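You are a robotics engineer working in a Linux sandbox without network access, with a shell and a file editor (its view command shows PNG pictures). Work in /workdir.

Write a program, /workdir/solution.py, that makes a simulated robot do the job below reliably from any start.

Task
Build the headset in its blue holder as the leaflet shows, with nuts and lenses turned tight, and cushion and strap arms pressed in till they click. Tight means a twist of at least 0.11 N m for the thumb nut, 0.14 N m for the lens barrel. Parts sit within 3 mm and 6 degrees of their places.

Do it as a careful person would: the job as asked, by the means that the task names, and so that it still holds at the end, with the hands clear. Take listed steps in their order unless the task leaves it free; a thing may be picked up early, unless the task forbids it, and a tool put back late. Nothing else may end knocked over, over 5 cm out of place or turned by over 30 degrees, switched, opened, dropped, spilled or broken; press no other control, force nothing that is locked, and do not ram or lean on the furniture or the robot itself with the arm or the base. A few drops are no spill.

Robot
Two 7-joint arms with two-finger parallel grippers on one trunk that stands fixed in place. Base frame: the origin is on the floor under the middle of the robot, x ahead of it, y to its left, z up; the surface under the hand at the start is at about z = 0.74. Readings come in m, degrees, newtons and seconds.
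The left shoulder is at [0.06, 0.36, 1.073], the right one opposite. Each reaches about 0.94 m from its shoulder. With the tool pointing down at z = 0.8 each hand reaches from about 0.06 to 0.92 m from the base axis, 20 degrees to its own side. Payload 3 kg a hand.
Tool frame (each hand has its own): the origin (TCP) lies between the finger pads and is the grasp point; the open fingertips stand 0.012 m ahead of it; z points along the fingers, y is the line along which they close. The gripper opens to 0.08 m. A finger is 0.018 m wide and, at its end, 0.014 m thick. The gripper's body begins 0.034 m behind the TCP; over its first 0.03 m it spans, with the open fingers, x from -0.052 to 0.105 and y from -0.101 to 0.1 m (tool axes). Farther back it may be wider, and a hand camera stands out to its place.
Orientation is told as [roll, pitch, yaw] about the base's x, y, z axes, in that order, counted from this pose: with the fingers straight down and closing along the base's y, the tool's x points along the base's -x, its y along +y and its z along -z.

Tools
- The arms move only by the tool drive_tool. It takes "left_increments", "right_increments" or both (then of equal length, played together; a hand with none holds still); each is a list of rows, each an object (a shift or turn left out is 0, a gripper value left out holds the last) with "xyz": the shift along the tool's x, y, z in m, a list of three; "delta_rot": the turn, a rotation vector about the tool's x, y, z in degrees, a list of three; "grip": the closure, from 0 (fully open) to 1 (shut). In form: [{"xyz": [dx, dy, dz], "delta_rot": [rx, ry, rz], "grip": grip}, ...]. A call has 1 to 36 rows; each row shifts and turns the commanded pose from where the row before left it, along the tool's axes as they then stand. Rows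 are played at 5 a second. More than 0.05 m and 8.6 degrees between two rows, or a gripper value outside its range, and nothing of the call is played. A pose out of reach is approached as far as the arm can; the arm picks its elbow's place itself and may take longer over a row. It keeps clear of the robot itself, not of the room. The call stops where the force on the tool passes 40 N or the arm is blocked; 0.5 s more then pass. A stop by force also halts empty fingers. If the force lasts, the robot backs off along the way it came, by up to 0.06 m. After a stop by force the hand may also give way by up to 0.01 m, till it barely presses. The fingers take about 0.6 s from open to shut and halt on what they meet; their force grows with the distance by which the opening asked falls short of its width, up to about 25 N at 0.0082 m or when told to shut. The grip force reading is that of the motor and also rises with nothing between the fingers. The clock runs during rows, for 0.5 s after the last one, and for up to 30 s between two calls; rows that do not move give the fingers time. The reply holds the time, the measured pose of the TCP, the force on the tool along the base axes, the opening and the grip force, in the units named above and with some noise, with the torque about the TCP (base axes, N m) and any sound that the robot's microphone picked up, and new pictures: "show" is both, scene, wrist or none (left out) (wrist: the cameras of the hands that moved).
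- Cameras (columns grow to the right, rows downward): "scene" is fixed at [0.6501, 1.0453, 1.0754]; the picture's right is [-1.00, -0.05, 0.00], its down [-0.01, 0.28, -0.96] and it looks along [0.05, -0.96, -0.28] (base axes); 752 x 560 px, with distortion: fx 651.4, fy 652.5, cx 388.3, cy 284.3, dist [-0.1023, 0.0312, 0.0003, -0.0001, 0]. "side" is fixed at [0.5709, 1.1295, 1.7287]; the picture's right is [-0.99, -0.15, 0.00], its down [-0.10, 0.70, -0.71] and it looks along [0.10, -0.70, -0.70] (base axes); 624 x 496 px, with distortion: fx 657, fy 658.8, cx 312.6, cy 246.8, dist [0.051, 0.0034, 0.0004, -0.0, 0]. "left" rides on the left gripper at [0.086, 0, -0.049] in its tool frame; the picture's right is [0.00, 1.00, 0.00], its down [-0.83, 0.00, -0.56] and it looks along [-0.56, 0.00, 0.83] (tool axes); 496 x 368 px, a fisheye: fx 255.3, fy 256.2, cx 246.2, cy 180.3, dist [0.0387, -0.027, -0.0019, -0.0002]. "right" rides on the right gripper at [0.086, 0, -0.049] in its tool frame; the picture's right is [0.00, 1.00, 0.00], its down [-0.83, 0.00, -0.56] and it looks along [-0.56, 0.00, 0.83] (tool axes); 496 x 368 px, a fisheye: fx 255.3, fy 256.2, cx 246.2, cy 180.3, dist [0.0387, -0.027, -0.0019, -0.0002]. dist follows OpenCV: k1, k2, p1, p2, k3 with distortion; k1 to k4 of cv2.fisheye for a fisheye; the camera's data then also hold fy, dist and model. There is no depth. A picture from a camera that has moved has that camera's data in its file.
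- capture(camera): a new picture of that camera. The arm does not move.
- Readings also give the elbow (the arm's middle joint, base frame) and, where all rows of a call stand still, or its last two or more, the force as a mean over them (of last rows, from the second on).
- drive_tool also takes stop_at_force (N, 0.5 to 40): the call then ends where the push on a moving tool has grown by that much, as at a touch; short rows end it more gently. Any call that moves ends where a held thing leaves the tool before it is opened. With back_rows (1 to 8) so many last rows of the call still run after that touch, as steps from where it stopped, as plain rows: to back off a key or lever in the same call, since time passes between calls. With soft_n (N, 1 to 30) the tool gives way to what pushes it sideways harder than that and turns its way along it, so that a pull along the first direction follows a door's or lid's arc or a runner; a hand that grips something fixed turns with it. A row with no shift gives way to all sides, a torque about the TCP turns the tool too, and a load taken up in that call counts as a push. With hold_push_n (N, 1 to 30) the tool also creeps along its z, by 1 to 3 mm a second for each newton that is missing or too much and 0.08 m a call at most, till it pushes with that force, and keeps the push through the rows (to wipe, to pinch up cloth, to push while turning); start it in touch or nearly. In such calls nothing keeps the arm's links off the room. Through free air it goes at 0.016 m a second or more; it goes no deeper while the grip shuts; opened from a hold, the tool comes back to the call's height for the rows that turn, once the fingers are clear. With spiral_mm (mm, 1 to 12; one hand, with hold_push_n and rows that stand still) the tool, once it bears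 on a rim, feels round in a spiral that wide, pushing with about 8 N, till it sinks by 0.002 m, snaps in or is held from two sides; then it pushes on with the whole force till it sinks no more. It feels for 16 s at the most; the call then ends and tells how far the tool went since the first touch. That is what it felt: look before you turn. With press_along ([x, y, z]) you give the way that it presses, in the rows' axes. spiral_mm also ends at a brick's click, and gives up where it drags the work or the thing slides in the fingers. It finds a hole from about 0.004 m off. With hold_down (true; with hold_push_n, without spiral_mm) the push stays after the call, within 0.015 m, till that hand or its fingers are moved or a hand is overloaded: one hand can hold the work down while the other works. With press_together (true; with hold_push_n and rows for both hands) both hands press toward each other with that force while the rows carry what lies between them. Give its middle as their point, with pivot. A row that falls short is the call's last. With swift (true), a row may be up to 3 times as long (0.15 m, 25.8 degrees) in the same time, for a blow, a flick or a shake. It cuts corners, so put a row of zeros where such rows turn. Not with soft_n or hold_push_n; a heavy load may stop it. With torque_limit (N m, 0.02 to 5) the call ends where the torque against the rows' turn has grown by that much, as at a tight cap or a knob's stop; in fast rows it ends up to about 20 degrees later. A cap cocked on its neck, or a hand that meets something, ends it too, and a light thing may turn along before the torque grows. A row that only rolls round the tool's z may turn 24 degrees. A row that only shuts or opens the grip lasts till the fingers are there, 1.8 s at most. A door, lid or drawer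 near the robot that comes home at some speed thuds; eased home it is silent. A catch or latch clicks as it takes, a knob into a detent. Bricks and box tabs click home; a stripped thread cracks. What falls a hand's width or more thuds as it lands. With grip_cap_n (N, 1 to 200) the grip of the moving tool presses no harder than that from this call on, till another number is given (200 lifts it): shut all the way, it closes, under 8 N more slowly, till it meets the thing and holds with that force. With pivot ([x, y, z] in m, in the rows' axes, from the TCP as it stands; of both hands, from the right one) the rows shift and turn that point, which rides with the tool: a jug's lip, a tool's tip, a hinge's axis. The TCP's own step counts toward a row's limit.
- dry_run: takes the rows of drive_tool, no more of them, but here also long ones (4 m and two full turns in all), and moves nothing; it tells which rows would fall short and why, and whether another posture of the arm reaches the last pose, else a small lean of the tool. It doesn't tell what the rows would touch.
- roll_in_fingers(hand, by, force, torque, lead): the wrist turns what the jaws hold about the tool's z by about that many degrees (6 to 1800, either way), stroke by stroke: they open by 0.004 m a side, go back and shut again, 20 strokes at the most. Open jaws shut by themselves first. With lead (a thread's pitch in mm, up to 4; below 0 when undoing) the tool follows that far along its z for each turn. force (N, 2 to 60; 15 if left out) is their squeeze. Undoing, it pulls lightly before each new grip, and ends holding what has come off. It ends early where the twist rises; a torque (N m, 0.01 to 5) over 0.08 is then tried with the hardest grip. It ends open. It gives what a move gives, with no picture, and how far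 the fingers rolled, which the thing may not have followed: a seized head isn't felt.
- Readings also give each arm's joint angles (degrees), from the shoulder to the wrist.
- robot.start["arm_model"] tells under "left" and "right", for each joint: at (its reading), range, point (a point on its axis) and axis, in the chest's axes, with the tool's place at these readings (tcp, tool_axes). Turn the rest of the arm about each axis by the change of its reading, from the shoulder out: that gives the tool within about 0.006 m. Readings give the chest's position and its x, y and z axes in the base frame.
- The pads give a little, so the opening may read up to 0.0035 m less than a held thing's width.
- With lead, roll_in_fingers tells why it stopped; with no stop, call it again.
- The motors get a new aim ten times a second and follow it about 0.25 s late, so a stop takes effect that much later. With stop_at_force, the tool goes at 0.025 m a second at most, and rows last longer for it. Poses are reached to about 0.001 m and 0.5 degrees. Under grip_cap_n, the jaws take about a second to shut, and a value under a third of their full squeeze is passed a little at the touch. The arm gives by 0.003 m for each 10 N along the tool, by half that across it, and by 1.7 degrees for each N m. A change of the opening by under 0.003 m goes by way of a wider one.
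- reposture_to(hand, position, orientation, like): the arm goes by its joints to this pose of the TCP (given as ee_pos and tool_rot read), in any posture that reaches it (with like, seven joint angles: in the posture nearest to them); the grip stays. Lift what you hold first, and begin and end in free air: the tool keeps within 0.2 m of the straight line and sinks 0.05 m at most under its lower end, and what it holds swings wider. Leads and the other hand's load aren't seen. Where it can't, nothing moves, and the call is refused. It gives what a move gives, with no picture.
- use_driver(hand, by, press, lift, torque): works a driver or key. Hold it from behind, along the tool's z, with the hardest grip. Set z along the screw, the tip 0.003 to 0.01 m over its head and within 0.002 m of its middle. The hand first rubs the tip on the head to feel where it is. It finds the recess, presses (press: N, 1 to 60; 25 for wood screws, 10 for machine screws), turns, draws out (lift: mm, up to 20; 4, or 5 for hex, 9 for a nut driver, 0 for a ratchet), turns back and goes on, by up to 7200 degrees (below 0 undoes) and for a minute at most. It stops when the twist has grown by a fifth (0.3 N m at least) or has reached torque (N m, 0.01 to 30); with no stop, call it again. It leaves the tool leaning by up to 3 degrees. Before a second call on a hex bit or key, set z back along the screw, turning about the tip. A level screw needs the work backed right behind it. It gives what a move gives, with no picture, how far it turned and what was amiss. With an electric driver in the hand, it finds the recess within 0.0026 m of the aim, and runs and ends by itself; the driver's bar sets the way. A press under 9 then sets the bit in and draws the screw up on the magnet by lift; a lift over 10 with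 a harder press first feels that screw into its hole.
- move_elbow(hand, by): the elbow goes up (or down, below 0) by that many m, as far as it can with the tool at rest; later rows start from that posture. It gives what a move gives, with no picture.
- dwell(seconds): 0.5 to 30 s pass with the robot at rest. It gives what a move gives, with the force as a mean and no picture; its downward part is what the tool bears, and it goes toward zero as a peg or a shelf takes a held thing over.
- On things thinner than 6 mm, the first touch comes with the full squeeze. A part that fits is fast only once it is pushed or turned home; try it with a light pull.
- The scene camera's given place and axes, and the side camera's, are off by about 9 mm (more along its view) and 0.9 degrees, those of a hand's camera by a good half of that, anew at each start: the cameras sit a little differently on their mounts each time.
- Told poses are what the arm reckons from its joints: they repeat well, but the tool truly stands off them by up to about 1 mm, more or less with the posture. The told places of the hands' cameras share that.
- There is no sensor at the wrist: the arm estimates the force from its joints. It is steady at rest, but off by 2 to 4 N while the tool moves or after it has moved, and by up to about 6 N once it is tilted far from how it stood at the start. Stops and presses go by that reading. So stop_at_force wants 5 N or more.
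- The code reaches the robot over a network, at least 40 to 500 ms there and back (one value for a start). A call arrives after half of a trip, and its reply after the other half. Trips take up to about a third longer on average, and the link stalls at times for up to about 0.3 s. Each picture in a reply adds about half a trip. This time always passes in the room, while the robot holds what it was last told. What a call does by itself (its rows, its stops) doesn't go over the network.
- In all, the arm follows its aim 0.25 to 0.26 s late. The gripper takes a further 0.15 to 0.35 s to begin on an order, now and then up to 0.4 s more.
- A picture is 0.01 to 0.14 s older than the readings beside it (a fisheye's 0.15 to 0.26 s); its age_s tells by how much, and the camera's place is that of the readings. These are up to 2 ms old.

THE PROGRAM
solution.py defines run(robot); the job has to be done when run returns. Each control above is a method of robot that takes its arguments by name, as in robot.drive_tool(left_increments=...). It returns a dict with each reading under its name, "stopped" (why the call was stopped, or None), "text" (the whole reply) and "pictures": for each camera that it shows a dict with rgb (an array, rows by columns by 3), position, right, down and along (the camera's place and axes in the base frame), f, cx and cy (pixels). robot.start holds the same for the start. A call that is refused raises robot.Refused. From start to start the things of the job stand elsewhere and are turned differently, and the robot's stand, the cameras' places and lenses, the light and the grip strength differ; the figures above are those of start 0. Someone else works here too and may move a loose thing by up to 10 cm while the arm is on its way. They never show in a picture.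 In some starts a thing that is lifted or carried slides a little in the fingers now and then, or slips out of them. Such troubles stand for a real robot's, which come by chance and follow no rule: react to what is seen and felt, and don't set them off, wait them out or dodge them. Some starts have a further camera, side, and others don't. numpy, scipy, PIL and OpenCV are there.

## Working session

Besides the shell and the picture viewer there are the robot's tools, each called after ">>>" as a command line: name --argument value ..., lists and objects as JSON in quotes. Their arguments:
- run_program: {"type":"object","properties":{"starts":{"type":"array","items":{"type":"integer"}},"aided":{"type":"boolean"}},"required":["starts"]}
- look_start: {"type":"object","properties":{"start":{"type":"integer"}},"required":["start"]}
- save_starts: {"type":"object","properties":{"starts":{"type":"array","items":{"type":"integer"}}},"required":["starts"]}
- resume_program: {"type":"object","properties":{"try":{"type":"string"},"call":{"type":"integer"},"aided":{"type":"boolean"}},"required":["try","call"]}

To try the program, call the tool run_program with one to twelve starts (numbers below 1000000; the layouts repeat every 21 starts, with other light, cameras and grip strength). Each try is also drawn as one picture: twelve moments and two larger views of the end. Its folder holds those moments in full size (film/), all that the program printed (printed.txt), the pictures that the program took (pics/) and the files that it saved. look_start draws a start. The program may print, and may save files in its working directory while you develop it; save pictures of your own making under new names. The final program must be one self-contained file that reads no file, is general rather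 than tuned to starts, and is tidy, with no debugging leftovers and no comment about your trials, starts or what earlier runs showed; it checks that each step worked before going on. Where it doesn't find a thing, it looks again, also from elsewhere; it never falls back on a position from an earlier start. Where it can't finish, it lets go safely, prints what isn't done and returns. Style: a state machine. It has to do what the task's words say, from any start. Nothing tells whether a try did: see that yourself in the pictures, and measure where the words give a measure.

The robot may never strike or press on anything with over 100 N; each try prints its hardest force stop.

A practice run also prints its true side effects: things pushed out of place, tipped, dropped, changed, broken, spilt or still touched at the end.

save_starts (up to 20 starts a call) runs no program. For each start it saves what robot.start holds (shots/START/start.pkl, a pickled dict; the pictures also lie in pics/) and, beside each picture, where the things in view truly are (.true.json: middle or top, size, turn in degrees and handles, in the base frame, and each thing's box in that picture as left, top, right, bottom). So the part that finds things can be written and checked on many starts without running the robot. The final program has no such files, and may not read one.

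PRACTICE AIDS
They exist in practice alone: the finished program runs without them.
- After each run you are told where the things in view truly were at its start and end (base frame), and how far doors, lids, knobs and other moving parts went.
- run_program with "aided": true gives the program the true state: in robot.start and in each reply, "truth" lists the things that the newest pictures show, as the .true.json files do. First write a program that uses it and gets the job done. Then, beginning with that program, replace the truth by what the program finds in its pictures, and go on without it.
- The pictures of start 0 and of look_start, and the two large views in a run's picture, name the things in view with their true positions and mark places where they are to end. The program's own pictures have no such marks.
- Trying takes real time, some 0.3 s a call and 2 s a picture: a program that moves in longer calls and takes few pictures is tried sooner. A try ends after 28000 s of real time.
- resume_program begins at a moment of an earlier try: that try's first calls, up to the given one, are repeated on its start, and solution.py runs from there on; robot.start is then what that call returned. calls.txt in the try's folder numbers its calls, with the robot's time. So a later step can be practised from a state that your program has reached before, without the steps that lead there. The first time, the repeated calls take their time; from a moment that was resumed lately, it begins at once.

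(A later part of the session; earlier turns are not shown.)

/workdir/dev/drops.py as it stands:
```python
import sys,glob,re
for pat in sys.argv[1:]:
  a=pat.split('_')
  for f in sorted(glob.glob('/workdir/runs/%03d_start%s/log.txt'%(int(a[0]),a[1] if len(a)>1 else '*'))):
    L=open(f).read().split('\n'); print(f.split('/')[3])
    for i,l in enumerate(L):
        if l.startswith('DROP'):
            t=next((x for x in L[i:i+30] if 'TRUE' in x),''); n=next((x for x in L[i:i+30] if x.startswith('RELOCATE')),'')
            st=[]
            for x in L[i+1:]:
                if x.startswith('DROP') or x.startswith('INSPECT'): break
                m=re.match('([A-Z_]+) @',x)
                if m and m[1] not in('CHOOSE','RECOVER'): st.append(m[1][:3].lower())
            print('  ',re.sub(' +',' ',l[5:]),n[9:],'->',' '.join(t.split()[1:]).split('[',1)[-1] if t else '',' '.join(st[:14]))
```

```bash
cd /workdir; cat src/30_models.py src/50_arm.py
```

```text
# The headset's frame: x runs along it, y from the nose to the brow, z up from the bench.
STUD = 73.0
EYE = (32.0, 7.0)
PLATE = 6.0
POCKET = (47.0, -33.5)
BAY = 39.0
SOCKET = 99.5
BROW = [(62.4 + 29.6 * math.sin(a), -18.4 - 29.6 * math.cos(a)) for a in np.radians(np.arange(0, 91, 22.5))]
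BROW += [(u, -v) for u, v in BROW[::-1]]
VISOR = mirrored([(5, -28), (12, -32), (20, -44), (28, -48)] + BROW)
BARE = dict(crease=0, sides=0, foot=0)


def cover_shape(shape=None):
    """The front cover with its studs and camera pockets, alone or added to a shape."""
    shape = shape or Shape(4.0)
    shape.bulk(VISOR, 6, 21, [inset(VISOR, 3)])
    shape.mark(VISOR, 21, 1)
    shape.mark(inset(VISOR, 3)[::-1], 21, 1, 0.6)
    shape.bulk(VISOR, 6, 11)
    for side in (-1, 1):
        shape.prism(rectangle(side * STUD, 5, 9.6, 41.6), 11, 15, sign=1, top=0.4, crease=0.4, sides=0, foot=0)
        shape.prism(circle(side * STUD, 0, 2.5, 12), 15, 55, top=0, crease=0, sides=0.4, foot=0)
        shape.bulk(circle(side * STUD, 0, 2.5, 12), 15, 60)
        shape.mark(circle(side * POCKET[0], POCKET[1], 5, 12), 11.2, -1, 2.0)
        shape.bulk(rectangle(side * POCKET[0], POCKET[1], 21.2, 21.2), 11, 16.5,
                   [rectangle(side * POCKET[0], POCKET[1], 17, 17)])
    shape.swatch('white', grid(0, 10, 110, 30, 5, 2), 11)
    return shape.finish()


def holder_shape():
    """The blue holder with the front cover between its posts."""
    shape = Shape(4.0)
    plate = rectangle(0, 0, 235.4, 135.4)
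    shape.prism(plate, 0, 6, top=0.6, **BARE)
    for side, (u, v) in itertools.product((-1, 1), ((50, -54.6), (50, 54.6), (98.6, 0))):
        shape.prism(circle(side * u, v, 6.1, 12), 6, 15.5, sign=-1, crease=0)
    shape.swatch('blue', around(inset(plate, 4), 28), 6)
    shape.swatch('blue', [(0, -40), (0, -46), (0, -52), (-8, -46), (8, -46)], 6)
    return cover_shape(shape)


def camera_shape():
    shape = Shape(1.5, 90)
    shape.prism(rectangle(0, 0, 15.4, 15.4), 0, 15.5, sides=1.0, foot=0.6)
    shape.mark(rectangle(0, 0, 9.2, 9.2), 16.2, -1)
    shape.swatch('orange', around(rectangle(0, 0, 12.5, 12.5), 8), 15.5)
    shape.swatch('bench', circle(0, 0, 24, 8), 0)
    return shape.finish()


def board_shape():
    shape = Shape(3.0)
    shape.prism(rectangle(0, 0, 160, 56), 0, 2, crease=0, sides=0, foot=1.0)
    shape.prism(rectangle(0, 0, 16, 32), 2, 12.5, top=0.3, **BARE)
    for u, length, width in (-BAY, 49, 37), (BAY, 41, 41):
        bay = rectangle(u, 0, length, width)
        shape.prism(inset(bay, -2), 2, 5.5, [bay], sign=-1, top=0.4, crease=0, sides=0, foot=0.4)
        shape.walls(bay[::-1], 2, 5.5, sign=-1, top=0.4, crease=0, sides=0, foot=0.4)
    for side in (-1, 1):
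        shape.mark(circle(side * STUD, -PLATE, 5.1, 12), 2, 1, 2.0)
    shape.swatch('green', grid(-BAY, 0, 36, 22, 4, 3) + grid(BAY, 0, 26, 26, 3, 3) + grid(0, 15, 146, 0, 2, 1), 2)
    shape.swatch('bench', around(rectangle(0, 0, 172, 68), 16), 0)
    return shape.finish()


def battery_shape():
    shape = Shape(2.5, 180)
    shape.prism(rectangle(0, 0, 47, 35), 0, 9.4)
    for side in (-1, 1):
        shape.line((side * 17, -17, 9.4), (side * 17, 17, 9.4))
        shape.swatch('brass', grid(side * 20.3, 0, 0, 26, 1, 4), 9.4)
    shape.swatch('label', grid(0, 0, 26, 26, 2, 3), 9.4)
    return shape.finish()


def fan_shape():
    shape = Shape(2.5, 90)
    outline = mirrored([(18, -19.6), (19.6, -18), (19.6, 18), (18, 19.6)])
    shape.prism(outline, 0, 9, sign=-1, top=0, crease=0, foot=1.0)
    shape.walls(outline, 0, 9, **BARE)
    shape.mark(circle(0, 0, 7.8, 16), 9, 1)
    shape.swatch('dark', grid(0, 0, 32, 32, 4, 4), 9)
    shape.swatch('bench', around(rectangle(0, 0, 60, 60), 12), 0)
    return shape.finish()


def carrier_shape():
    shape = Shape(3.0)
    shape.prism(rectangle(0, 0, 160, 55.6), 11, 14, crease=0.7, sides=0, foot=0.3)
    for side in (-1, 1):
        shape.bulk(rectangle(side * STUD, 0, 14, 44), 0, 11)
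        bay = rectangle(side * EYE[0], EYE[1] - PLATE, 44.8, 44.8)
        shape.prism(inset(bay, -2.5), 14, 17.5, [bay], sign=-1, top=0, crease=0, sides=0, foot=0.3)
        shape.walls(bay[::-1], 14, 17.5, sign=-1, top=0, crease=0, sides=0, foot=0.6)
        shape.mark(circle(side * STUD, -PLATE, 3.5, 12), 14, -1, 2.0)
        shape.swatch('grey', grid(side * EYE[0], 0, 30, 30, 3, 3) + grid(side * 69, 12, 10, 18, 2, 2), 14)
    shape.swatch('bench', around(rectangle(0, 0, 184, 80), 16), 0)
    return shape.finish()


def screen_shape():
    shape = Shape(2.5, 90)
    shape.prism(rectangle(0, 0, 44, 44), 0, 9, top=0.4, crease=0.4)
    shape.mark(rectangle(0, 0, 40.5, 40.5), 9, -1)
    shape.swatch('navy', grid(0, 0, 32, 32, 4, 4), 9)
    shape.swatch('bench', around(rectangle(0, 0, 64, 64), 8), 0)
    return shape.finish()


def housing_shape():
    shape = Shape(3.5)
    eyes = [circle(side * EYE[0], EYE[1], 21.3) for side in (-1, 1)]
    shape.prism(VISOR, 0, 34, [inset(VISOR, 2.7)], sign=1, sides=0.3, foot=0.1)
    shape.walls(inset(VISOR, 2.7)[::-1], 25.9, 34, sign=1, crease=0.3, sides=0)
    shape.bulk(VISOR, 22, 25.5, eyes)
    for side, eye in zip((-1, 1), eyes):
        shape.prism(circle(side * EYE[0], EYE[1], 23.8), 25.5, 31.3, [eye], top=0.4, crease=0.4, sides=0, foot=0)
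        shape.mark(eye[::-1], 31.3, 0, 0.5)
        shape.mark(circle(side * STUD, 0, 3.5, 8), 26.2, -1, 2.0)
        slot = rectangle(side * SOCKET, 0, 9, 18.5)
        shape.prism(rectangle(side * SOCKET, 0, 15.8, 25.1), 12, 31.8, [slot], sign=1, sides=0.3, foot=0.2)
        shape.mark(slot[::-1], 31.8, 1, 1.5)
        shape.swatch('dark', [(side * u, v) for u, v in ((0, 36), (20, 37), (45, 36), (66, 28), (74, 14), (74, -16),
                                                         (62, -32), (40, -32), (4, -16))], 30)
    shape.swatch('white', around(inset(VISOR, 1.5), 20), 34)
    return shape.finish()


def nut_shape():
    shape = Shape(1.5, 0)
    shape.prism(circle(0, 0, 7.9), 7, 17.2, sides=1.0, foot=0.3)
    shape.prism(circle(0, 0, 6.1), 0, 7, top=0, crease=0, sides=0.3, foot=0.3)
    shape.mark(circle(0, 0, 2.8, 12), 17.2, -1, 2.0)
    shape.swatch('brass', circle(0, 0, 5.3, 8), 17.2)
    shape.swatch('bench', circle(0, 0, 22, 8), 0)
    return shape.finish()


def lens_shape():
    shape = Shape(2.5, 0)
    bore = circle(0, 0, 18.9, 36)
    shape.prism(circle(0, 0, 24.5, 48), 7.3, 20.2, [bore], sign=-1, top=0, crease=1.0, sides=0.7, foot=0.7)
    shape.prism(circle(0, 0, 23.5, 48), 20.2, 21.5, [bore], sign=-1, **BARE)
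    shape.walls(bore[::-1], 17.4, 21.5, top=0.5, crease=0.8, sides=0, foot=0.3)
    shape.bulk(circle(0, 0, 19.3), 0, 16.5)
    shape.swatch('teal', np.r_[circle(0, 0, 13, 8), circle(0, 0, 6, 4)], 19)
    shape.swatch('dark', circle(0, 0, 22, 8), 21)
    shape.swatch('bench', circle(0, 0, 42, 8), 0)
    return shape.finish()


def cushion_shape():
    shape = Shape(3.5)
    rim = mirrored([(28, -48), (44, -48)] + BROW + [(44, 48), (28, 48), (14, 48)])
    across = np.abs(inset(rim, 6)[:, 0]) / 86
    height = 28.3 - 2.4 * across + 22.4 * across ** 2
    outer, inner = np.c_[inset(rim, 4.4), height], np.c_[inset(rim, 8.3), height - 2.2]
    for a, b in itertools.pairwise(range(len(rim))):
        along = unit(rim[b] - rim[a])
        face = np.array([along[1], -along[0], 0])
        shape.line(outer[a], outer[b], bulge=3.7)
        shape.line(inner[b], inner[a], bulge=6.0)
        shape.line([*rim[a], 5.4], [*rim[b], 5.4], -1, 0.7, face)
        shape.line([*inset(rim, 5.7)[b], 0.5], [*inset(rim, 5.7)[a], 0.5], -1, 0.7, -face)
        top = 4 * round(min(height[a], height[b]) / 4)
        for near, far, low in (0.6, 5, 0), (2.5, 12, top - 5):
            shape.bulk(np.r_[inset(rim, near)[[a, b]], inset(rim, far)[[b, a]]], low, top)
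    middle = np.c_[inset(rim, 7), height + 3]
    for level in 33, 41, 50:
        shape.swatch('foam', middle[np.abs(middle[:, 2] - level) < 4.5, :2], level)
    shape.swatch('bench', grid(0, 0, 80, 0, 5, 1) + grid(0, -41, 24, 0, 5, 1), 0)
    return shape.finish()


def strap_shape():
    shape = Shape(2.5)
    shape.prism(rectangle(10.4, 0, 96.8, 24.2), 0, 10.8, sign=1)
    shape.prism(np.array([(-38, 9), (-55.4, 9), (-59.5, 6.8), (-59.5, -6.8), (-55.4, -9), (-38, -9)]),
                1.7, 9.6, sign=-1, crease=0, foot=0.7)
    shape.mark(rectangle(49.9, 0, 3.9, 17.9), 10.9, -1)
    shape.swatch('white', grid(-25, 0, 18, 14, 3, 2) + grid(30, 0, 22, 14, 3, 2), 10.8)
    shape.swatch('dark', grid(-49, 0, 12, 10, 2, 2), 9.6)
    shape.swatch('bench', grid(0, 0, 90, 46, 4, 2), 0)
    return shape.finish()


LEAN = frame(turn([60, 0, 0]), [0, 0, 5])


def leaflet_shape():
    """The leaflet as it is seen, from the middle of its foot."""
    shape = Shape(8.0, cell=2.0)
    corners = apply(LEAN, [(-209, 0, 0), (209, 0, 0), (209, 299, 0), (-209, 299, 0)])
    for a, b in zip(corners, np.roll(corners, -1, 0)):
        shape.line(a, b, 1)
    shape.bulk(rectangle(0, 30, 400, 10), 0, 5)
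    for up, us in (6, np.linspace(-200, 200, 21)), (40, (-202, -60, 202)), (80, (-202, -60, 202)):
        _, v, z = apply(LEAN, [0, up, 0])
        shape.swatch('white', [(u, v) for u in us], z)
    shape.swatch('bench', grid(0, -12, 440, 0, 16, 1) + grid(0, 15, 450, 20, 2, 3), 0)
    return shape.finish()


def stand_shape():
    """The room that the leaflet and its stand take up, in the plane of the sheet."""
    shape = Shape(100.0, cell=2.0)
    shape.prism(rectangle(0, 145, 430, 320), -120, 2)
    return shape.finish()


def brink_shape():
    """What lies beyond the edges of the bench, in the holder's frame."""
    shape = Shape(1000.0, cell=4.0)
    shape.prism(rectangle(0, 50, 1700, 900), -40, -1, [rectangle(0, 80, 1184, 640)])
    return shape.finish()
# ---------------------------------------------------------------- the arms

MOUNT = frame(np.stack([(0, 1, 0), unit(np.array([-0.8267, 0, -0.5626])), unit(np.array([-0.5626, 0, 0.8267]))], 1),
              [86, 0, -49])
WRIST = 207.0
WIDEST = 80.0
STILL = {'xyz': [0, 0, 0]}
RESTING_JOINTS = [-29, 12, 0, 108, 0, 60, -29]


class Dropped(Exception):
    """The part has left the fingers."""


class Blocked(Exception):
    """An arm did not get where it was sent, or its order was refused."""


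def swing_and_twist(pose):
    """A tool's attitude as the lean of its axis from straight down, and the turn before that lean."""
    axis = np.cross([0, 0, -1.0], pose[:3, 2])
    swing = unit(axis) * math.degrees(math.atan2(np.linalg.norm(axis), -pose[2, 2]))
    return swing, yaw_of(turn(swing).T @ pose[:3, :3] @ DOWN)


def attitude(swing, twist):
    return turn(swing) @ turn([0, 0, twist]) @ DOWN


def closure(opening):
    return float(np.clip(1 - opening / WIDEST, 0, 1))


def straight(start, end, step, turn_step=6.0):
    """Poses along the straight way between two poses, without the first."""
    spin = turn_of(start[:3, :3].T @ end[:3, :3])
    count = max(1, math.ceil(distance(start, end) / step), math.ceil(np.linalg.norm(spin) / turn_step))
    return [frame(start[:3, :3] @ turn(spin * s), start[:3, 3] * (1 - s) + end[:3, 3] * s)
            for s in np.arange(1, count + 1) / count]


def row_between(start, end):
    step = six_of(inverse(start) @ end)
    return {'xyz': (step[:3] / 1000).tolist(), 'delta_rot': step[3:].tolist()}


def rolls(angle):
    """Rows that roll a tool about its own axis and let it come to rest."""
    count = math.ceil(abs(angle) / 23.5)
    return [{'delta_rot': [0, 0, angle / count]} for _ in range(count)] + [STILL]


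class Arm:
    """One arm with its gripper and camera. Both arms share the newest readings.

    The joints stick and slip by a few tenths of a millimetre. So rows count from the aim, the
    pose that the arm is held to, which follows the readings only in part.
    """

    def __init__(self, robot, hand, readings):
        self.robot, self.hand, self.readings = robot, hand, readings
        self.side = 1 if hand == 'left' else -1
        self.shoulder = np.array(readings['chest position']) * 1000 + [60, self.side * 360, 0]
        self.rest = frame(DOWN, [600, self.side * 660, 1020])
        self.mount, self.covers = MOUNT, ()
        self.aim = self.pose
        self.clicked = False
        self.load_width = None

    @property
    def pose(self):
        axes = Rotation.from_euler('xyz', self.readings[self.hand + '_tool_rot'], degrees=True).as_matrix()
        return frame(axes @ DOWN, np.array(self.readings[self.hand + '_ee_pos']) * 1000)

    @property
    def width(self):
        return self.readings[self.hand + '_width'] * 1000

    @property
    def tangled(self):
        """Whether the shoulder has swung round toward the end of its range."""
        return abs(self.readings[self.hand + '_joint angles'][0]) > 100

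    def spare_reach(self, pose):
        """How much farther the wrist could be from the shoulder."""
        way = self.shoulder - apply(pose, [0, 0, -WRIST])
        along = way @ pose[:3, 2]
        return 719 - math.hypot(along, math.sqrt(max(way @ way - along * along, 0)) - 88)

    def twist(self, pose):
        """The tool's turn about its axis, and how far that is from the middle of the wrist's range."""
        x, y, _ = apply(pose, [0, 0, -WRIST]) - self.shoulder
        middle = math.degrees(math.atan2(y, x)) - self.side * 45
        off = wrap(swing_and_twist(pose)[1] - middle)
        return middle + off, off

    def spare_twist(self, pose):
        return 164 - abs(self.twist(pose)[1])

    def arc(self, start, end, finer):
        """Poses from one pose to another, so many to a row, that keep the wrist in its range and on a straight way."""
        swings = np.array([swing_and_twist(pose)[0] for pose in (start, end)])
        twists = np.array([self.twist(pose)[0] for pose in (start, end)])
        wrists = np.array([apply(pose, [0, 0, -WRIST]) for pose in (start, end)])
        turning = abs(twists[1] - twists[0]) + np.linalg.norm(swings[1] - swings[0])
        count = max(1, math.ceil((distance(start, end) + 1.5 * np.linalg.norm(swings[1] - swings[0])) / 35),
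                    math.ceil(turning / 7.5))
        poses = []
        for s in np.linspace(0, 1, finer * count + 1):
            mix = np.array([1 - s, s])
            axes = attitude(mix @ swings, mix @ twists)
            x, y, _ = mix @ wrists + WRIST * axes[:, 2]
            poses.append(frame(axes, [x, y, mix @ [start[2, 3], end[2, 3]]]))
        return poses

    def call(self, control, **arguments):
        try:
            reply = getattr(self.robot, control)(**arguments)
        except self.robot.Refused as refusal:
            raise Blocked() from refusal
        self.readings.update(reply)
        self.clicked |= 'snap' in reply['text'] or 'click' in reply['text']
        self.aim = self.pose
        return reply

    def drive(self, rows, **options):
        """Plays rows; tells why they stopped short, or None."""
        for first in range(0, len(rows), 36):
            aim = self.aim
            reply = self.call('drive_tool', **{self.hand + '_increments': rows[first:first + 36]}, **options)
            if self.load_width is not None and (self.width < self.load_width - 7 or 'left the' in str(reply['stopped'])):
                self.load_width = None
                raise Dropped()
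            if reply['stopped'] or 'out of reach' in reply['text']:
                return reply['stopped'] or 'out of reach'
            for row in rows[first:first + 36]:
                aim = aim @ motion(np.r_[np.array(row.get('xyz', NOWHERE)) * 1000, row.get('delta_rot', NOWHERE)])
            error = six_of(inverse(aim) @ self.pose)
            self.aim = aim @ motion(0.4 * error) if np.abs(error).max() < 1.3 else aim
        return None

    def settle(self):
        """Takes the drift of a long way out of the aim. The tool has to be in free air."""
        error = six_of(inverse(self.aim) @ self.pose)
        self.aim = self.aim @ motion(error - np.clip(error, -0.5, 0.5))

    def follow(self, poses, grips=None, **options):
        """Goes through the poses, with new openings at some."""
        rows = [row_between(a, b) for a, b in itertools.pairwise([self.aim] + poses)] + [dict(STILL)]
        for index, opening in (grips or {}).items():
            rows[index]['grip'] = closure(opening)
        return self.drive(rows, **options)

    def move(self, pose, step=15.0, **options):
        return self.follow(straight(self.aim, pose, step), **options)

    def rise(self, height):
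        """Goes straight up, and toward the shoulder where the arm is too short for that."""
        pose = raised(self.pose, height)
        inward = unit((self.shoulder - pose[:3, 3]) * [1, 1, 0])
        return self.move(shifted(pose, inward * max(0, 3 - self.spare_reach(pose))))

    def untangle(self):
        """Goes up, and by the joints into the posture of rest."""
        self.rise(self.rest[2, 3] - self.pose[2, 3])
        self.call('reposture_to', hand=self.hand, position=(self.rest[:3, 3] / 1000).tolist(), orientation=[0, 0, 0],
                  like=RESTING_JOINTS)

    def set_opening(self, opening):
        self.load_width = None
        self.drive([{'grip': closure(opening)}, STILL])

    def stroke(self, start, opening, angle=0.0, squeeze=None):
        """Opens and winds back to a pose on the same axis; then grips and rolls forward by an angle."""
        self.load_width = None
        wind = self.twist(self.aim)[0] - self.twist(start)[0]
        rows = [{'grip': closure(opening)}, row_between(self.aim, start @ placed(yaw=-wind))] + rolls(wind)
        if angle:
            rows += [{'grip': closure(squeeze)}, STILL] + rolls(angle)
        return self.drive(rows)

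    def view(self, picture):
        told = Rotation.from_matrix(np.stack([picture[axis] for axis in ('right', 'down', 'along')], 1))
        return View(picture, frame(told.as_matrix() @ MOUNT[:3, :3].T, self.pose[:3, 3]), self.mount, self.width, self.covers)

    def look(self):
        return self.view(self.robot.capture(camera=self.hand)['pictures'][self.hand])

    def viewpoint(self, target, yaw, tilt, gap):
        """The tool's pose that has the target in the middle of the picture, a gap from the camera."""
        axes = turn([0, 0, yaw]) @ turn([0, tilt, 0]) @ DOWN
        return frame(axes, target - axes @ apply(MOUNT, [0, 0, gap]))


def calibrate(arm, views, shape, guess):
    """Sets the camera's true mount from views of one thing on the bench; gives that thing's pose, or None."""
    pose, doubt = guess, np.array([8, 8, 8, 0.6, 0.6, 2])
    wobble = np.diag(np.array([0.3, 0.3, 0.3, 0.06, 0.06, 0.06]) ** 2)
    for share in 1, 0.6, 0.35, 0.15, 0.15:
        seen = []
        for view in views:
            view.remount(arm.mount)
            fit = max((align(view, [(shape, pose)], pose, doubt * k) for k in {share, 0.15}), key=lambda fit: fit.support)
            if fit.support > (0.3 if share > 0.5 else 0.5):
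                weight = np.linalg.inv(np.linalg.inv(fit.information + 1e-3 * np.eye(6)) + wobble) * fit.support ** 2 * 2
                seen.append((view.tool, inverse(view.camera) @ fit.change @ pose, np.linalg.cholesky(weight).T))
        if len(seen) < 3 and share < 0.5:
            return None
        level = levelled(pose, BENCH_Z)

        def errors(x):
            mount, back = MOUNT @ motion(x[:6]), inverse(level @ motion(x[6:]))
            return np.concatenate([root @ six_of(back @ tool @ mount @ there) for tool, there, root in seen]
                                  + [x / [6, 6, 10, 0.7, 0.7, 0.7, 20, 20, 0.4, 0.08, 0.08, 5]])

        x = optimize.least_squares(errors, np.zeros(12), loss='soft_l1', f_scale=2.0).x
        arm.mount, pose = MOUNT @ motion(x[:6]), level @ motion(x[6:])
    for view in views:
        view.remount(arm.mount)
    return levelled(pose, BENCH_Z)
```

```bash
cd /workdir; python3 dev/drops.py 35 2>&1 | cut -c1-170 | head -60; cat dev/harness.py; cat dev/p8.py; cat dev/try.sh; cat dev/ck.py dev/dv.py
```

```text
035_start44
   face cushion row 1 of 3 at [ -0. -30. 83.] @348 -> 0.682, 0.035, 0.79] yaw -83.0 tilt 48 [0.737, 0.844] rel sea sea sea sea sea giv fin
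035_start57
   lens barrel row 12 of 13 at [-32. 7. 68.] @353 -> 0.768, 0.083, 0.799] yaw -135.0 tilt 0 [0.788, 0.81] rel app pic car
   lens barrel row 1 of 10 at [ 110. -100. 26.] @368 -> 0.661, -0.058, 0.751] yaw 106.0 tilt 0 [0.74, 0.761] rel app pic car ins ins ins ins ins car ins ins ins ins
035_start59
   screen carrier row 2 of 3 at [ 0. 6. 74.] @156 -> 0.842, 0.044, 0.758] yaw -95.0 tilt 158 [0.738, 0.777] rel sea sea sea app rel sea sea giv fin
035_start60
   visor housing row 2 of 13 at [259. 81. 26.] @229 -> 0.838, -0.16, 0.757] yaw -88.0 tilt 0 [0.74, 0.774] rel app pic car
   visor housing row 12 of 13 at [ 0. -90. 75.] @240 -> 0.647, 0.119, 0.761] yaw -91.0 tilt 5 [0.74, 0.782] rel app rel app pic car ins ins ins ins ins car ins ins
   thumb nut row 5 of 16 at [ 79. -139. 26.] @416 -> 0.613, 0.014, 0.748] yaw -130.0 tilt 0 [0.74, 0.757] rel app pic car
   thumb nut row 5 of 16 at [ 51. -113. 26.] @427 -> 0.598, 0.045, 0.748] yaw 141.0 tilt 180 [0.74, 0.757] rel app rel app pic car ins scr run tig tig tig tig tig
035_start61
   camera module row 5 of 16 at [-336. 61. 26.] @59 -> 0.819, 0.283, 0.748] yaw 27.0 tilt 0 [0.74, 0.756] rel app pic car
   camera module row 2 of 13 at [-334. 59. 26.] @70 -> 0.818, 0.283, 0.748] yaw 27.0 tilt 0 [0.74, 0.756] rel app pic car ins
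   camera module row 6 of 8 at [ 21. -43. 34.] @96 -> 0.711, -0.058, 0.756] yaw -172.0 tilt 0 [0.748, 0.764] rel sea sea sea sea sea giv fin
035_start62
   main board row 9 of 17 at [-146. -70. 27.] @79 -> 0.686, 0.092, 0.755] yaw -114.0 tilt 7 [0.74, 0.77] rel app rel app rel app rel app rel sea app pic rel app
"""dev wrapper: logs calls and fits, checkpoints the job at each state, resumes"""
import sys,os,pickle,json,time,io,traceback,glob
sys.path.insert(0,'/workdir/dev')
import numpy as np, sol
from sol import *
np.set_printoptions(suppress=True,linewidth=220,precision=2)
LOG=open('log.txt','w'); FITS=[]; REPLIES=[]
def log(*a): print(*a,file=LOG,flush=True)
def f(x,n=1): return '['+' '.join(('%.*f'%(n,v)) for v in np.ravel(x))+']'
def short(t):
    for a,b in (('stopped in row','STOP'),(' (left hand)',''),(' (right hand)',''),(': the force on the tool changed by as much as was asked',' force'),("; the commanded pose now lies on the row's line, as far along as the tool got",''),('; the commanded pose is now the measured one',' cmd=meas')): t=t.replace(a,b)
    return t
class Wrap:
    def __init__(s,robot,n): s.r=robot; s.start=robot.start; s.n=n; s.job=None; s.Refused=robot.Refused
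    def __getattr__(s,name):
        def call(**k):
            s.n+=1
            try: r=getattr(s.r,name)(**k)
            except Exception as e: log('#%d'%s.n,name,'REFUSED',e); raise
            for p in r.get('pictures',{}).values(): p['n']=s.n
            h=k.get('hand') or k.get('camera') or ('left' if 'left_increments' in k else 'right')
            o=' '.join('%s=%s'%(a.replace('stop_at_force','saf'),b) for a,b in k.items() if 'increments' not in a and a not in('hand','camera','press_along'))
            extra=[l for l in r['text'].split('\n') if l.strip() and not l.startswith(('left_','right_','chest ','t:')) and 'allow a turn' not in l and 'pics/' not in l]
            if h+'_ee_pos' in r:
                ax=Rotation.from_euler('xyz',r[h+'_tool_rot'],degrees=True).as_matrix()@DOWN; T=frame(ax,np.array(r[h+'_ee_pos'])*1e3); j=s.job; rel=''
                if j is not None and j.held is not None and j.plan is not None: rel='pg'+f(np.r_[(inverse(j.holder)@T@j.held)[:3,3]-(inverse(j.holder)@j.plan.goal)[:3,3],turn_of(inverse(j.holder)@T@j.held@inverse(j.plan.goal)@j.holder)],2)
                log('  #%d %.0fs'%(s.n,r['t']),h[0].upper(),name if name!='drive_tool' else '%dr'%len(k[h+'_increments']),o or '',f(T[:3,3]),rel or f(r[h+'_tool_rot']),'w%.1f'%(r[h+'_width']*1e3),'F',f(r[h+'_ft_force']),'Tz %.2f'%r[h+'_torque'][2],'q'+f(r[h+'_joint angles'],0),short(' | '.join(extra))[:400])
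            if r.get('stopped') and 'changed by as much' not in r['stopped']: log('      STOPPED',r['stopped'])
            if name=='capture' and 'truth' in r and s.job.plan is not None:
                j=s.job; T=r['truth']; T=T['things'] if isinstance(T,dict) else T; w=j.part.kind.name.split()[-1]; near=j.plan.arm.pose[:2,3]
                hit=sorted([t for t in T if t['name'].endswith(w)],key=lambda t:np.hypot(*(np.array(t['centre'][:2])*1e3-near)))[:1]
                for t in hit: log('      TRUE',t['name'],t['centre'],'yaw',t['yaw'],'tilt',t['tilt'],t['foot_top_z'])
            elif h+'_ee_pos' not in r and name!='capture': log('  #%d'%s.n,name,' | '.join(extra)[:400])
            return r
        return call
def names(job):
    d={id(p.kind.shape):p.kind.name for p in job.places}; d.update({id(job.holder_shape):'holder',id(job.cover_shape):'cover',id(job.stand_shape):'stand',id(job.leaflet_shape):'leaflet'}); return d
def shapes(job):
    d={p.kind.name:p.kind.shape for p in job.places}; d.update(holder=job.holder_shape,stand=job.stand_shape,leaflet=job.leaflet_shape); return d
def save(job,state,n):
    class P(pickle.Pickler):
        def persistent_id(s,o):
            if isinstance(o,Kind): return ('kind',o.name)
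            if isinstance(o,Place): return ('place',o.name)
            if isinstance(o,Arm): return ('arm',o.hand)
    os.makedirs('ck',exist_ok=True)
    d={k:v for k,v in vars(job).items() if k not in('arms','places','views') and not isinstance(v,Shape)}
    P(open('ck/%d.pkl'%n,'wb')).dump((d,[p.filled for p in job.places],[a.mount for a in job.arms],state))
def load(job,path):
    class U(pickle.Unpickler):
        def persistent_load(s,i): return {'kind':{p.kind.name:p.kind for p in job.places},'place':{p.name:p for p in job.places},'arm':{a.hand:a for a in job.arms}}[i[0]][i[1]]
    d,fl,ms,state=U(open(path,'rb')).load(); vars(job).update(d)
    for p,x in zip(job.places,fl): p.filled=x is not None and x is not False
    for a,m in zip(job.arms,ms): a.mount=m; a.covers=job.assembly()[:1] if job.holder is not None else ()
    return state
def main(robot,resume=None,until=None,patch=None):
    n=resume[1] if resume else 0
    w=Wrap(robot,n); w.start=dict(w.start); w.start.setdefault('pictures',{})
    if resume and 'left_ee_pos' not in w.start: w.start=dict(w.dwell(seconds=.5))
    job=Job(w); w.job=job; N=names(job); state='find_holder'
    if resume: state=load(job,'/workdir/runs/%s/ck/%d.pkl'%resume); log('resumed',resume,state)
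    raw=sol.align
    def al(view,things,about,sigma,*a,**k):
        r=raw(view,things,about,sigma,*a,**k); st=[x.name for x in traceback.extract_stack()]
        if 'sightings' not in st and 'calibrate' not in st:
            log('     fit p%s'%view.picture.get('n'),N.get(id(things[0][0])),'sup %.2f n%d'%(r.support,r.count),f(six_of(inverse(about)@r.change@about),2))
            FITS.append((view.picture.get('n'),view.tool,view.mount,view.width,[(N.get(id(s)),r.change@p) for s,p in things],[(N.get(id(s)),p) for s,p in (a[0] if a else k.get('others',()))]))
        return r
    sol.align=al
    raw2=sol.sightings
    def si(view,shape,*a,**k):
        r=raw2(view,shape,*a,**k)
        if state in('relocate','search') and [x for x in r if x.merit>.15] and shape is job.part.kind.shape or state in('find_holder','find_leaflet'): log('     seen p%s'%view.picture.get('n'),N.get(id(shape)),[(round(x.merit,2),f(six_of(x.pose)[[0,1,5]],0)) for x in r if x.merit>.1])
        return r
    sol.sightings=si; sol.print=lambda *a:(print(*a),log(*a))
    if patch: patch(job,log)
    t0=time.time()
    try:
        while state:
            save(job,state,w.n); P=job.plan
            log('%s @%d'%(state.upper(),w.n),*([job.place.name,'<-',job.part.kind.name,P.arm.hand,'tilt',P.grasp.tilt,'final' if P.final else 'stage','cost %.1f'%P.cost,'open',P.opening,f(six_of(job.part.pose)[[0,1,5]])] if state=='approach' else []))
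            if until and until(job,state): break
            was=state
            state=job.step(getattr(job,state))
            state=state and state.__name__
            if was=='survey':
                log('  mounts',[f(six_of(inverse(MOUNT)@a.mount),2) for a in job.arms],'holder',f(six_of(job.holder),2)); log('  parts',[(p.kind.name.split()[-1],None if p.pose is None else f(np.r_[p.pose[:2,3],yaw_of(p.pose)],0)) for p in job.loose])
            if was=='find_leaflet': log('  leaflet',f(six_of(job.stand@inverse(LEAN))))
    except Stuck as e: log('STUCK',e); print('STUCK',e)
    except Exception: log(traceback.format_exc()); print(traceback.format_exc()[-1500:])
    finally: pickle.dump(FITS,open('fits.pkl','wb'))
    print('done',[p.name for p in job.places if p.filled][-1:],'calls',w.n,'real %.0f'%(time.time()-t0))
"""practice only: lets go of the load at a random moment of the carry"""
from sol import *
import os,re,traceback,json
def patch(job,log):
    s=int(re.search(r'start(\d+)',os.getcwd()+' start0').group(1)); cfg=json.load(open('/workdir/dev/drops.json')); log('cwd',os.getcwd())
    first,each,seed=cfg.get(str(s),cfg['*']); rng=np.random.default_rng(s*100+seed); drops=collections.Counter(); raw=Arm.follow
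    def follow(arm,poses,grips=None,**o):
        st=[x.name for x in traceback.extract_stack()]
        if job.held is not None and not o and 'carry' in st and st[-2]=='travel' and job.places.index(job.place)>=first and drops[job.place.name]<each:
            big=job.part.kind.shape.radius>50; second=big and len(poses)<12 and distance(arm.pose,job.over_seat(job.part.kind.hover+30))<100
            if not big or second or rng.random()<.7:
                drops[job.place.name]+=1; i=int(rng.integers(max(1,int(cfg.get('from',0)*len(poses))),len(poses)))
                log('DROP',job.part.kind.name,'row',i,'of',len(poses),'at',(inverse(job.holder)@poses[i]@job.held)[:3,3].round())
                w=arm.load_width; raw(arm,poses[:i+4],{i:arm.width+7}); arm.load_width=w; arm.drive([{'grip':1.0},STILL]); return None
        return raw(arm,poses,grips,**o)
    Arm.follow=follow
#!/bin/bash
# try.sh 'resume' 'until expr' [patch module]
cd /workdir; dev/build.sh
cat > solution.py <<P
import sys; sys.path.insert(0,'/workdir/dev')
import harness
${3:+import $3}
def run(robot): harness.main(robot,resume=${1:-None},until=lambda job,state:${2:-False},patch=${3:+$3.patch or }None)
P
import sys,os; sys.path.insert(0,'/workdir/dev')
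os.chdir('/tmp')
import harness, glob, common
from sol import *
def job_at(r,n=None):
    a=str(r).split('_'); d=glob.glob('/workdir/runs/%03d_%s'%(int(a[0]),'start'+a[1].replace('start','') if len(a)>1 else '*'))[0]
    if n is None: n=max(int(f.split('/')[-1][:-4]) for f in glob.glob(d+'/ck/*.pkl'))
    class R: start=dict(common.start(0),pictures={})
    job=Job(R); st=harness.load(job,d+'/ck/%d.pkl'%n); return job,st
import sys; sys.path.insert(0,'/workdir/dev')
import common, pickle, glob, json
from montage import montage
from sol import *
np.set_printoptions(suppress=True,linewidth=200,precision=2)
NOM=frame(np.stack([[0,1,0],unit(np.array([-.8267,0,-.5626])),unit(np.array([-.5626,0,.8267]))],1),[86,0,-49])
def told(c):
    u,_,vt=np.linalg.svd(np.stack([c['right'],c['down'],c['along']],1)); return frame(u@vt,np.array(c['position'])*1e3)
def mkview(c,mount=None,width=80): return View(c,told(c)@inverse(NOM),NOM if mount is None else mount,width)
def views(run,ns):
    cal=pickle.load(open(f'/workdir/runs/{run}/cal.pkl','rb')); o=[]
    for n in ns:
        f=glob.glob(f'/workdir/runs/{run}/pics/{n:03d}_*t.png')[0]; x=cal['left' if 'left' in f else 'right']
        o.append(mkview(common.loadpic(f),NOM@motion(np.r_[x[:3]*1e3,np.degrees(x[3:])]))); o[-1].name=f[-13:-4]
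    return o
def overlay(v,things,others=(),sc=3,crop=True,gamma=.8,size=None):
    e=v.edges(things,others); px=v.project(e[:,:3]) if len(e) else np.zeros((0,2))
    im=cv2.resize((255*(v.rgb[:,:,::-1]/255.)**gamma).astype(np.uint8),None,fx=sc,fy=sc,interpolation=cv2.INTER_CUBIC)
    if len(e):
        a,c,s=v.profiles(e,4); o,s=nearest_peaks(c,s)
        for p,oo,ss in zip(px,o,s):
            q=np.round(((p+.5)*sc-.5)*4).astype(int); cv2.circle(im,tuple(q.tolist()),4,(0,255,0) if abs(oo)<.8 and ss>.4 else (0,0,255),-1,cv2.LINE_AA,2)
        if crop:
            lo=np.maximum((px.min(0)-14)*sc,0).astype(int); hi=((px.max(0)+14)*sc).astype(int); im=im[lo[1]:hi[1],lo[0]:hi[0]]
    if size:
        k=min(size[0]/im.shape[1],size[1]/im.shape[0]); im=cv2.resize(im,None,fx=k,fy=k,interpolation=cv2.INTER_AREA)
    return im
SH={n:globals()[n+'_shape']() for n in 'cover holder camera board battery fan carrier screen housing nut lens cushion strap'.split()}
KIND={'main board':'board','flat battery':'battery','cooling fan':'fan','screen carrier':'carrier','visor housing':'housing','camera module':'camera','eye screen':'screen','thumb nut':'nut','lens barrel':'lens','strap arm':'strap','face cushion':'cushion'}
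def truth(s): return [(KIND[t['name']],placed(t['centre'][0]*1e3,t['centre'][1]*1e3,740,t['yaw'])) for t in common.things(s)]
```

```bash
cd /workdir; cp -r src src_035; cat dev/sub.py; cat dev/pv.py; cat dev/fv.py | head -30; cat dev/lg.sh dev/sg.sh; nproc; grep -n "ids\|\[:, 8\]\|\[:,8\]" dev/*.py | grep -v "^dev/sol" | cut -c1-120 | head
```

```text
def sub(f,a,b,n=None):
    f=f if '/' in f else __import__('glob').glob('/workdir/src/%s*.py'%f)[0]
    s=open(f).read(); assert a in s,(f,a); assert n or s.count(a)==1,(f,a,s.count(a)); open(f,'w').write(s.replace(a,b))
def cut(f,a,b,new):
    f=f if '/' in f else __import__('glob').glob('/workdir/src/%s*.py'%f)[0]
    s=open(f).read(); i=s.index(a); j=s.index(b,i) if b else len(s); open(f,'w').write(s[:i]+new+s[j:])
"""pv.py cols scale RUN:N ... -> v/a.png (plain pictures)"""
import sys; sys.path.insert(0,'/workdir/dev')
from fv import *
from PIL import Image,ImageDraw
cols,sc=int(sys.argv[1]),float(sys.argv[2]); ims=[]
for a in sys.argv[3:]:
    r,n=a.split(':'); pf=pic_files(r); n=min(k for k in pf if k>=int(n)); f=pf[n]; f=f if f.endswith('.png') else f+'.png'
    im=Image.open(f).convert('RGB'); im=im.resize((int(im.width*sc),int(im.height*sc)),Image.LANCZOS); ImageDraw.Draw(im).text((4,4),'%s:%d'%(r,n),fill=(255,255,0)); ims.append(im)
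w,h=ims[0].size; out=Image.new('RGB',(w*cols,h*-(-len(ims)//cols)))
for i,im in enumerate(ims): out.paste(im,(w*(i%cols),h*(i//cols)))
out.save('/workdir/v/a.png')
"""fv.py RUN cols n[,n..] : overlays of the logged fits for capture call numbers"""
import sys; sys.path.insert(0,'/workdir/dev')
from dv import *
import re
NAMES=dict(KIND,**{'fan':'fan','battery':'battery','holder':'holder','cover':'cover'})
def run_dir(r):
    a=str(r).split('_'); return glob.glob('/workdir/runs/%03d_%s'%(int(a[0]),'start'+a[1].replace('start','') if len(a)>1 else '*'))[0]
def pic_files(r):
    d=run_dir(r); fs=sorted(glob.glob(d+'/pics/*t.png'),key=lambda f:int(f.split('/')[-1].split('_')[0]))
    caps=[int(l.split()[0]) for l in open(d+'/calls.txt') if 'capture' in l]
    return dict(zip(caps[::-1],fs[::-1]))
def fits(r): return pickle.load(open(run_dir(r)+'/fits.pkl','rb'))
def th(l): return [(SH[NAMES[n]],p) for n,p in l if n in NAMES]
def getview(r,n):
    for m,tool,mount,width,things,others in fits(r):
        if m==n: return View(common.loadpic(pic_files(r)[n]),tool,mount,width)
if __name__=='__main__':
    r=sys.argv[1]; cols=int(sys.argv[2]); pf=pic_files(r); F=fits(r); ims=[]
    W=1500//cols
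    for a in sys.argv[3:]:
        raw=a.endswith('r'); n=int(a.rstrip('r'))
        if raw:
            im=cv2.imread(pf[n]); im=cv2.resize(im,None,fx=W/496,fy=W/496,interpolation=cv2.INTER_CUBIC); cv2.putText(im,a,(3,14),0,.5,(0,0,255),1); ims.append(im); continue
        for m,tool,mount,width,things,others in F:
            if m==n:
                im=overlay(View(common.loadpic(pf[n]),tool,mount,width),th(things),th(others),size=(W,W*3//4)); cv2.putText(im,'%d %s'%(n,things[0][0]),(3,14),0,.5,(0,255,255),1); ims.append(im)
    montage(ims,cols,'/workdir/v/a.png')
#!/bin/bash
# lg.sh RUN[_N] [from-pattern] [width]
r=${1%%_*}; s=${1#$r}; s=${s#_}; s=${s#start}
grep -v "^CHOOSE\|^CARRY\|^PICK" /workdir/runs/$(printf %03d $((10#$r)))_start${s:-*}/log.txt | sed -n "/${2:-.}/,\$p" | cut -c1-${3:-170}
#!/bin/bash
# sg.sh RUN from to [width]: compact log between two call numbers
r=${1%%_*}; s=${1#*_}
awk -v a=$2 -v b=$3 '{if(match($0,/^  #[0-9]+/)) n=substr($0,4,RLENGTH-3)+0; else if(match($0,/fit p[0-9]+/)) n=substr($0,RSTART+5,RLENGTH-5)+0; if(n>=a&&n<=b) print}' /workdir/runs/$(printf %03d $((10#$r)))_start$s/log.txt | sed 's/ Tz [-0-9.]* q\(7 [-0-9]*\|\[[^]]*\]\)//; s/^ *//' | grep -v "^CHOOSE" | cut -c1-${4:-150}
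2
dev/dimfit.py:28:            a,c,s=v.profiles(e,4); o,s=nearest_peaks(c,s); J6=v.shifts(e[:,:3],a,T); ids=e[:,8].astype(
dev/dimfit.py:29:            q=apply(inverse(T),e[:,:3]); ab=E[ids,3:6]-E[ids,:3]; fr=(np.sum((q-E[ids,:3])*ab,1)/np.sum
dev/dimfit.py:31:            for j,d in enumerate(dE): J[:,j]=np.sum((d[ids,:3]*(1-fr)+d[ids,3:6]*fr+d[ids,6:]*out)*J6[:
```

```bash
cd /workdir; for c in 44:348 57:353 59:156 60:240 60:427 61:96 62:79; do s=${c%:*}; n=${c#*:}; echo $c; grep -A14 "^RELOCATE @$((n+1))\|^RELOCATE @$((n+2))\|^RELOCATE @$((n))" runs/035_start$s/log.txt | grep -o "^RELOCATE.*\|seen p[0-9]*\|TRUE.*" | tr '\n' ';' | cut -c1-330; echo; done; ls runs/035_start61/pics | tail -5; ls runs/035_start61/ck | sort -n | tail -12 | tr '\n' ' '
```

```text
44:348
RELOCATE @348;TRUE face cushion [0.682, 0.035, 0.79] yaw -83.0 tilt 48 [0.737, 0.844];TRUE face cushion [0.682, 0.035, 0.79] yaw -83.0 tilt 48 [0.737, 0.844];TRUE face cushion [0.682, 0.035, 0.79] yaw -83.0 tilt 48 [0.737, 0.844];TRUE face cushion [0.682, 0.035, 0.79] yaw -83.0 tilt 48 [0.737, 0.844];TRUE face cushion [0.682, 0.

57:353
RELOCATE @353;TRUE lens barrel [0.768, 0.083, 0.799] yaw -135.0 tilt 0 [0.788, 0.81];seen p355;TRUE lens barrel [0.768, 0.083, 0.799] yaw -135.0 tilt 0 [0.788, 0.81];TRUE lens barrel [0.768, 0.083, 0.799] yaw -135.0 tilt 0 [0.788, 0.81];seen p359;TRUE lens barrel [0.661, -0.058, 0.751] yaw 106.0 tilt 0 [0.74, 0.761];

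59:156
RELOCATE @156;TRUE screen carrier [0.842, 0.044, 0.758] yaw -95.0 tilt 158 [0.738, 0.777];TRUE screen carrier [0.842, 0.044, 0.758] yaw -95.0 tilt 158 [0.738, 0.777];TRUE screen carrier [0.842, 0.044, 0.758] yaw -95.0 tilt 158 [0.738, 0.777];TRUE screen carrier [0.842, 0.044, 0.758] yaw -95.0 tilt 158 [0.738, 0.777];TRUE screen 

60:240
RELOCATE @240;TRUE visor housing [0.647, 0.119, 0.761] yaw -91.0 tilt 5 [0.74, 0.782];seen p242;TRUE visor housing [0.647, 0.119, 0.761] yaw -91.0 tilt 5 [0.74, 0.782];seen p243;TRUE visor housing [0.647, 0.119, 0.761] yaw -91.0 tilt 5 [0.74, 0.782];seen p245;TRUE visor housing [0.647, 0.119, 0.761] yaw -91.0 tilt 5 [0.74, 0.782

60:427
RELOCATE @427;TRUE thumb nut [0.598, 0.045, 0.748] yaw 141.0 tilt 180 [0.74, 0.757];seen p429;TRUE thumb nut [0.598, 0.045, 0.748] yaw 141.0 tilt 180 [0.74, 0.757];RELOCATE @431;TRUE thumb nut [0.598, 0.045, 0.748] yaw 141.0 tilt 180 [0.74, 0.757];TRUE thumb nut [0.598, 0.045, 0.748] yaw 141.0 tilt 180 [0.74, 0.757];

61:96
RELOCATE @96;TRUE camera module [0.711, -0.058, 0.756] yaw -172.0 tilt 0 [0.748, 0.764];seen p98;TRUE camera module [0.711, -0.058, 0.756] yaw -172.0 tilt 0 [0.748, 0.764];seen p99;TRUE camera module [0.711, -0.058, 0.756] yaw -172.0 tilt 0 [0.748, 0.764];seen p100;TRUE camera module [0.727, -0.003, 0.76] yaw 2.0 tilt 0 [0.752, 

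62:79
RELOCATE @79;TRUE main board [0.686, 0.092, 0.755] yaw -114.0 tilt 7 [0.74, 0.77];seen p81;TRUE main board [0.686, 0.092, 0.755] yaw -114.0 tilt 7 [0.74, 0.77];seen p83;TRUE main board [0.686, 0.092, 0.755] yaw -114.0 tilt 7 [0.74, 0.77];seen p85;TRUE main board [0.686, 0.092, 0.755] yaw -114.0 tilt 7 [0.74, 0.77];

244_right.png
246_right.json
246_right.png
248_right.json
248_right.png
85.pkl 87.pkl 89.pkl 93.pkl 95.pkl 96.pkl 100.pkl 127.pkl 155.pkl 183.pkl 211.pkl 212.pkl 
```

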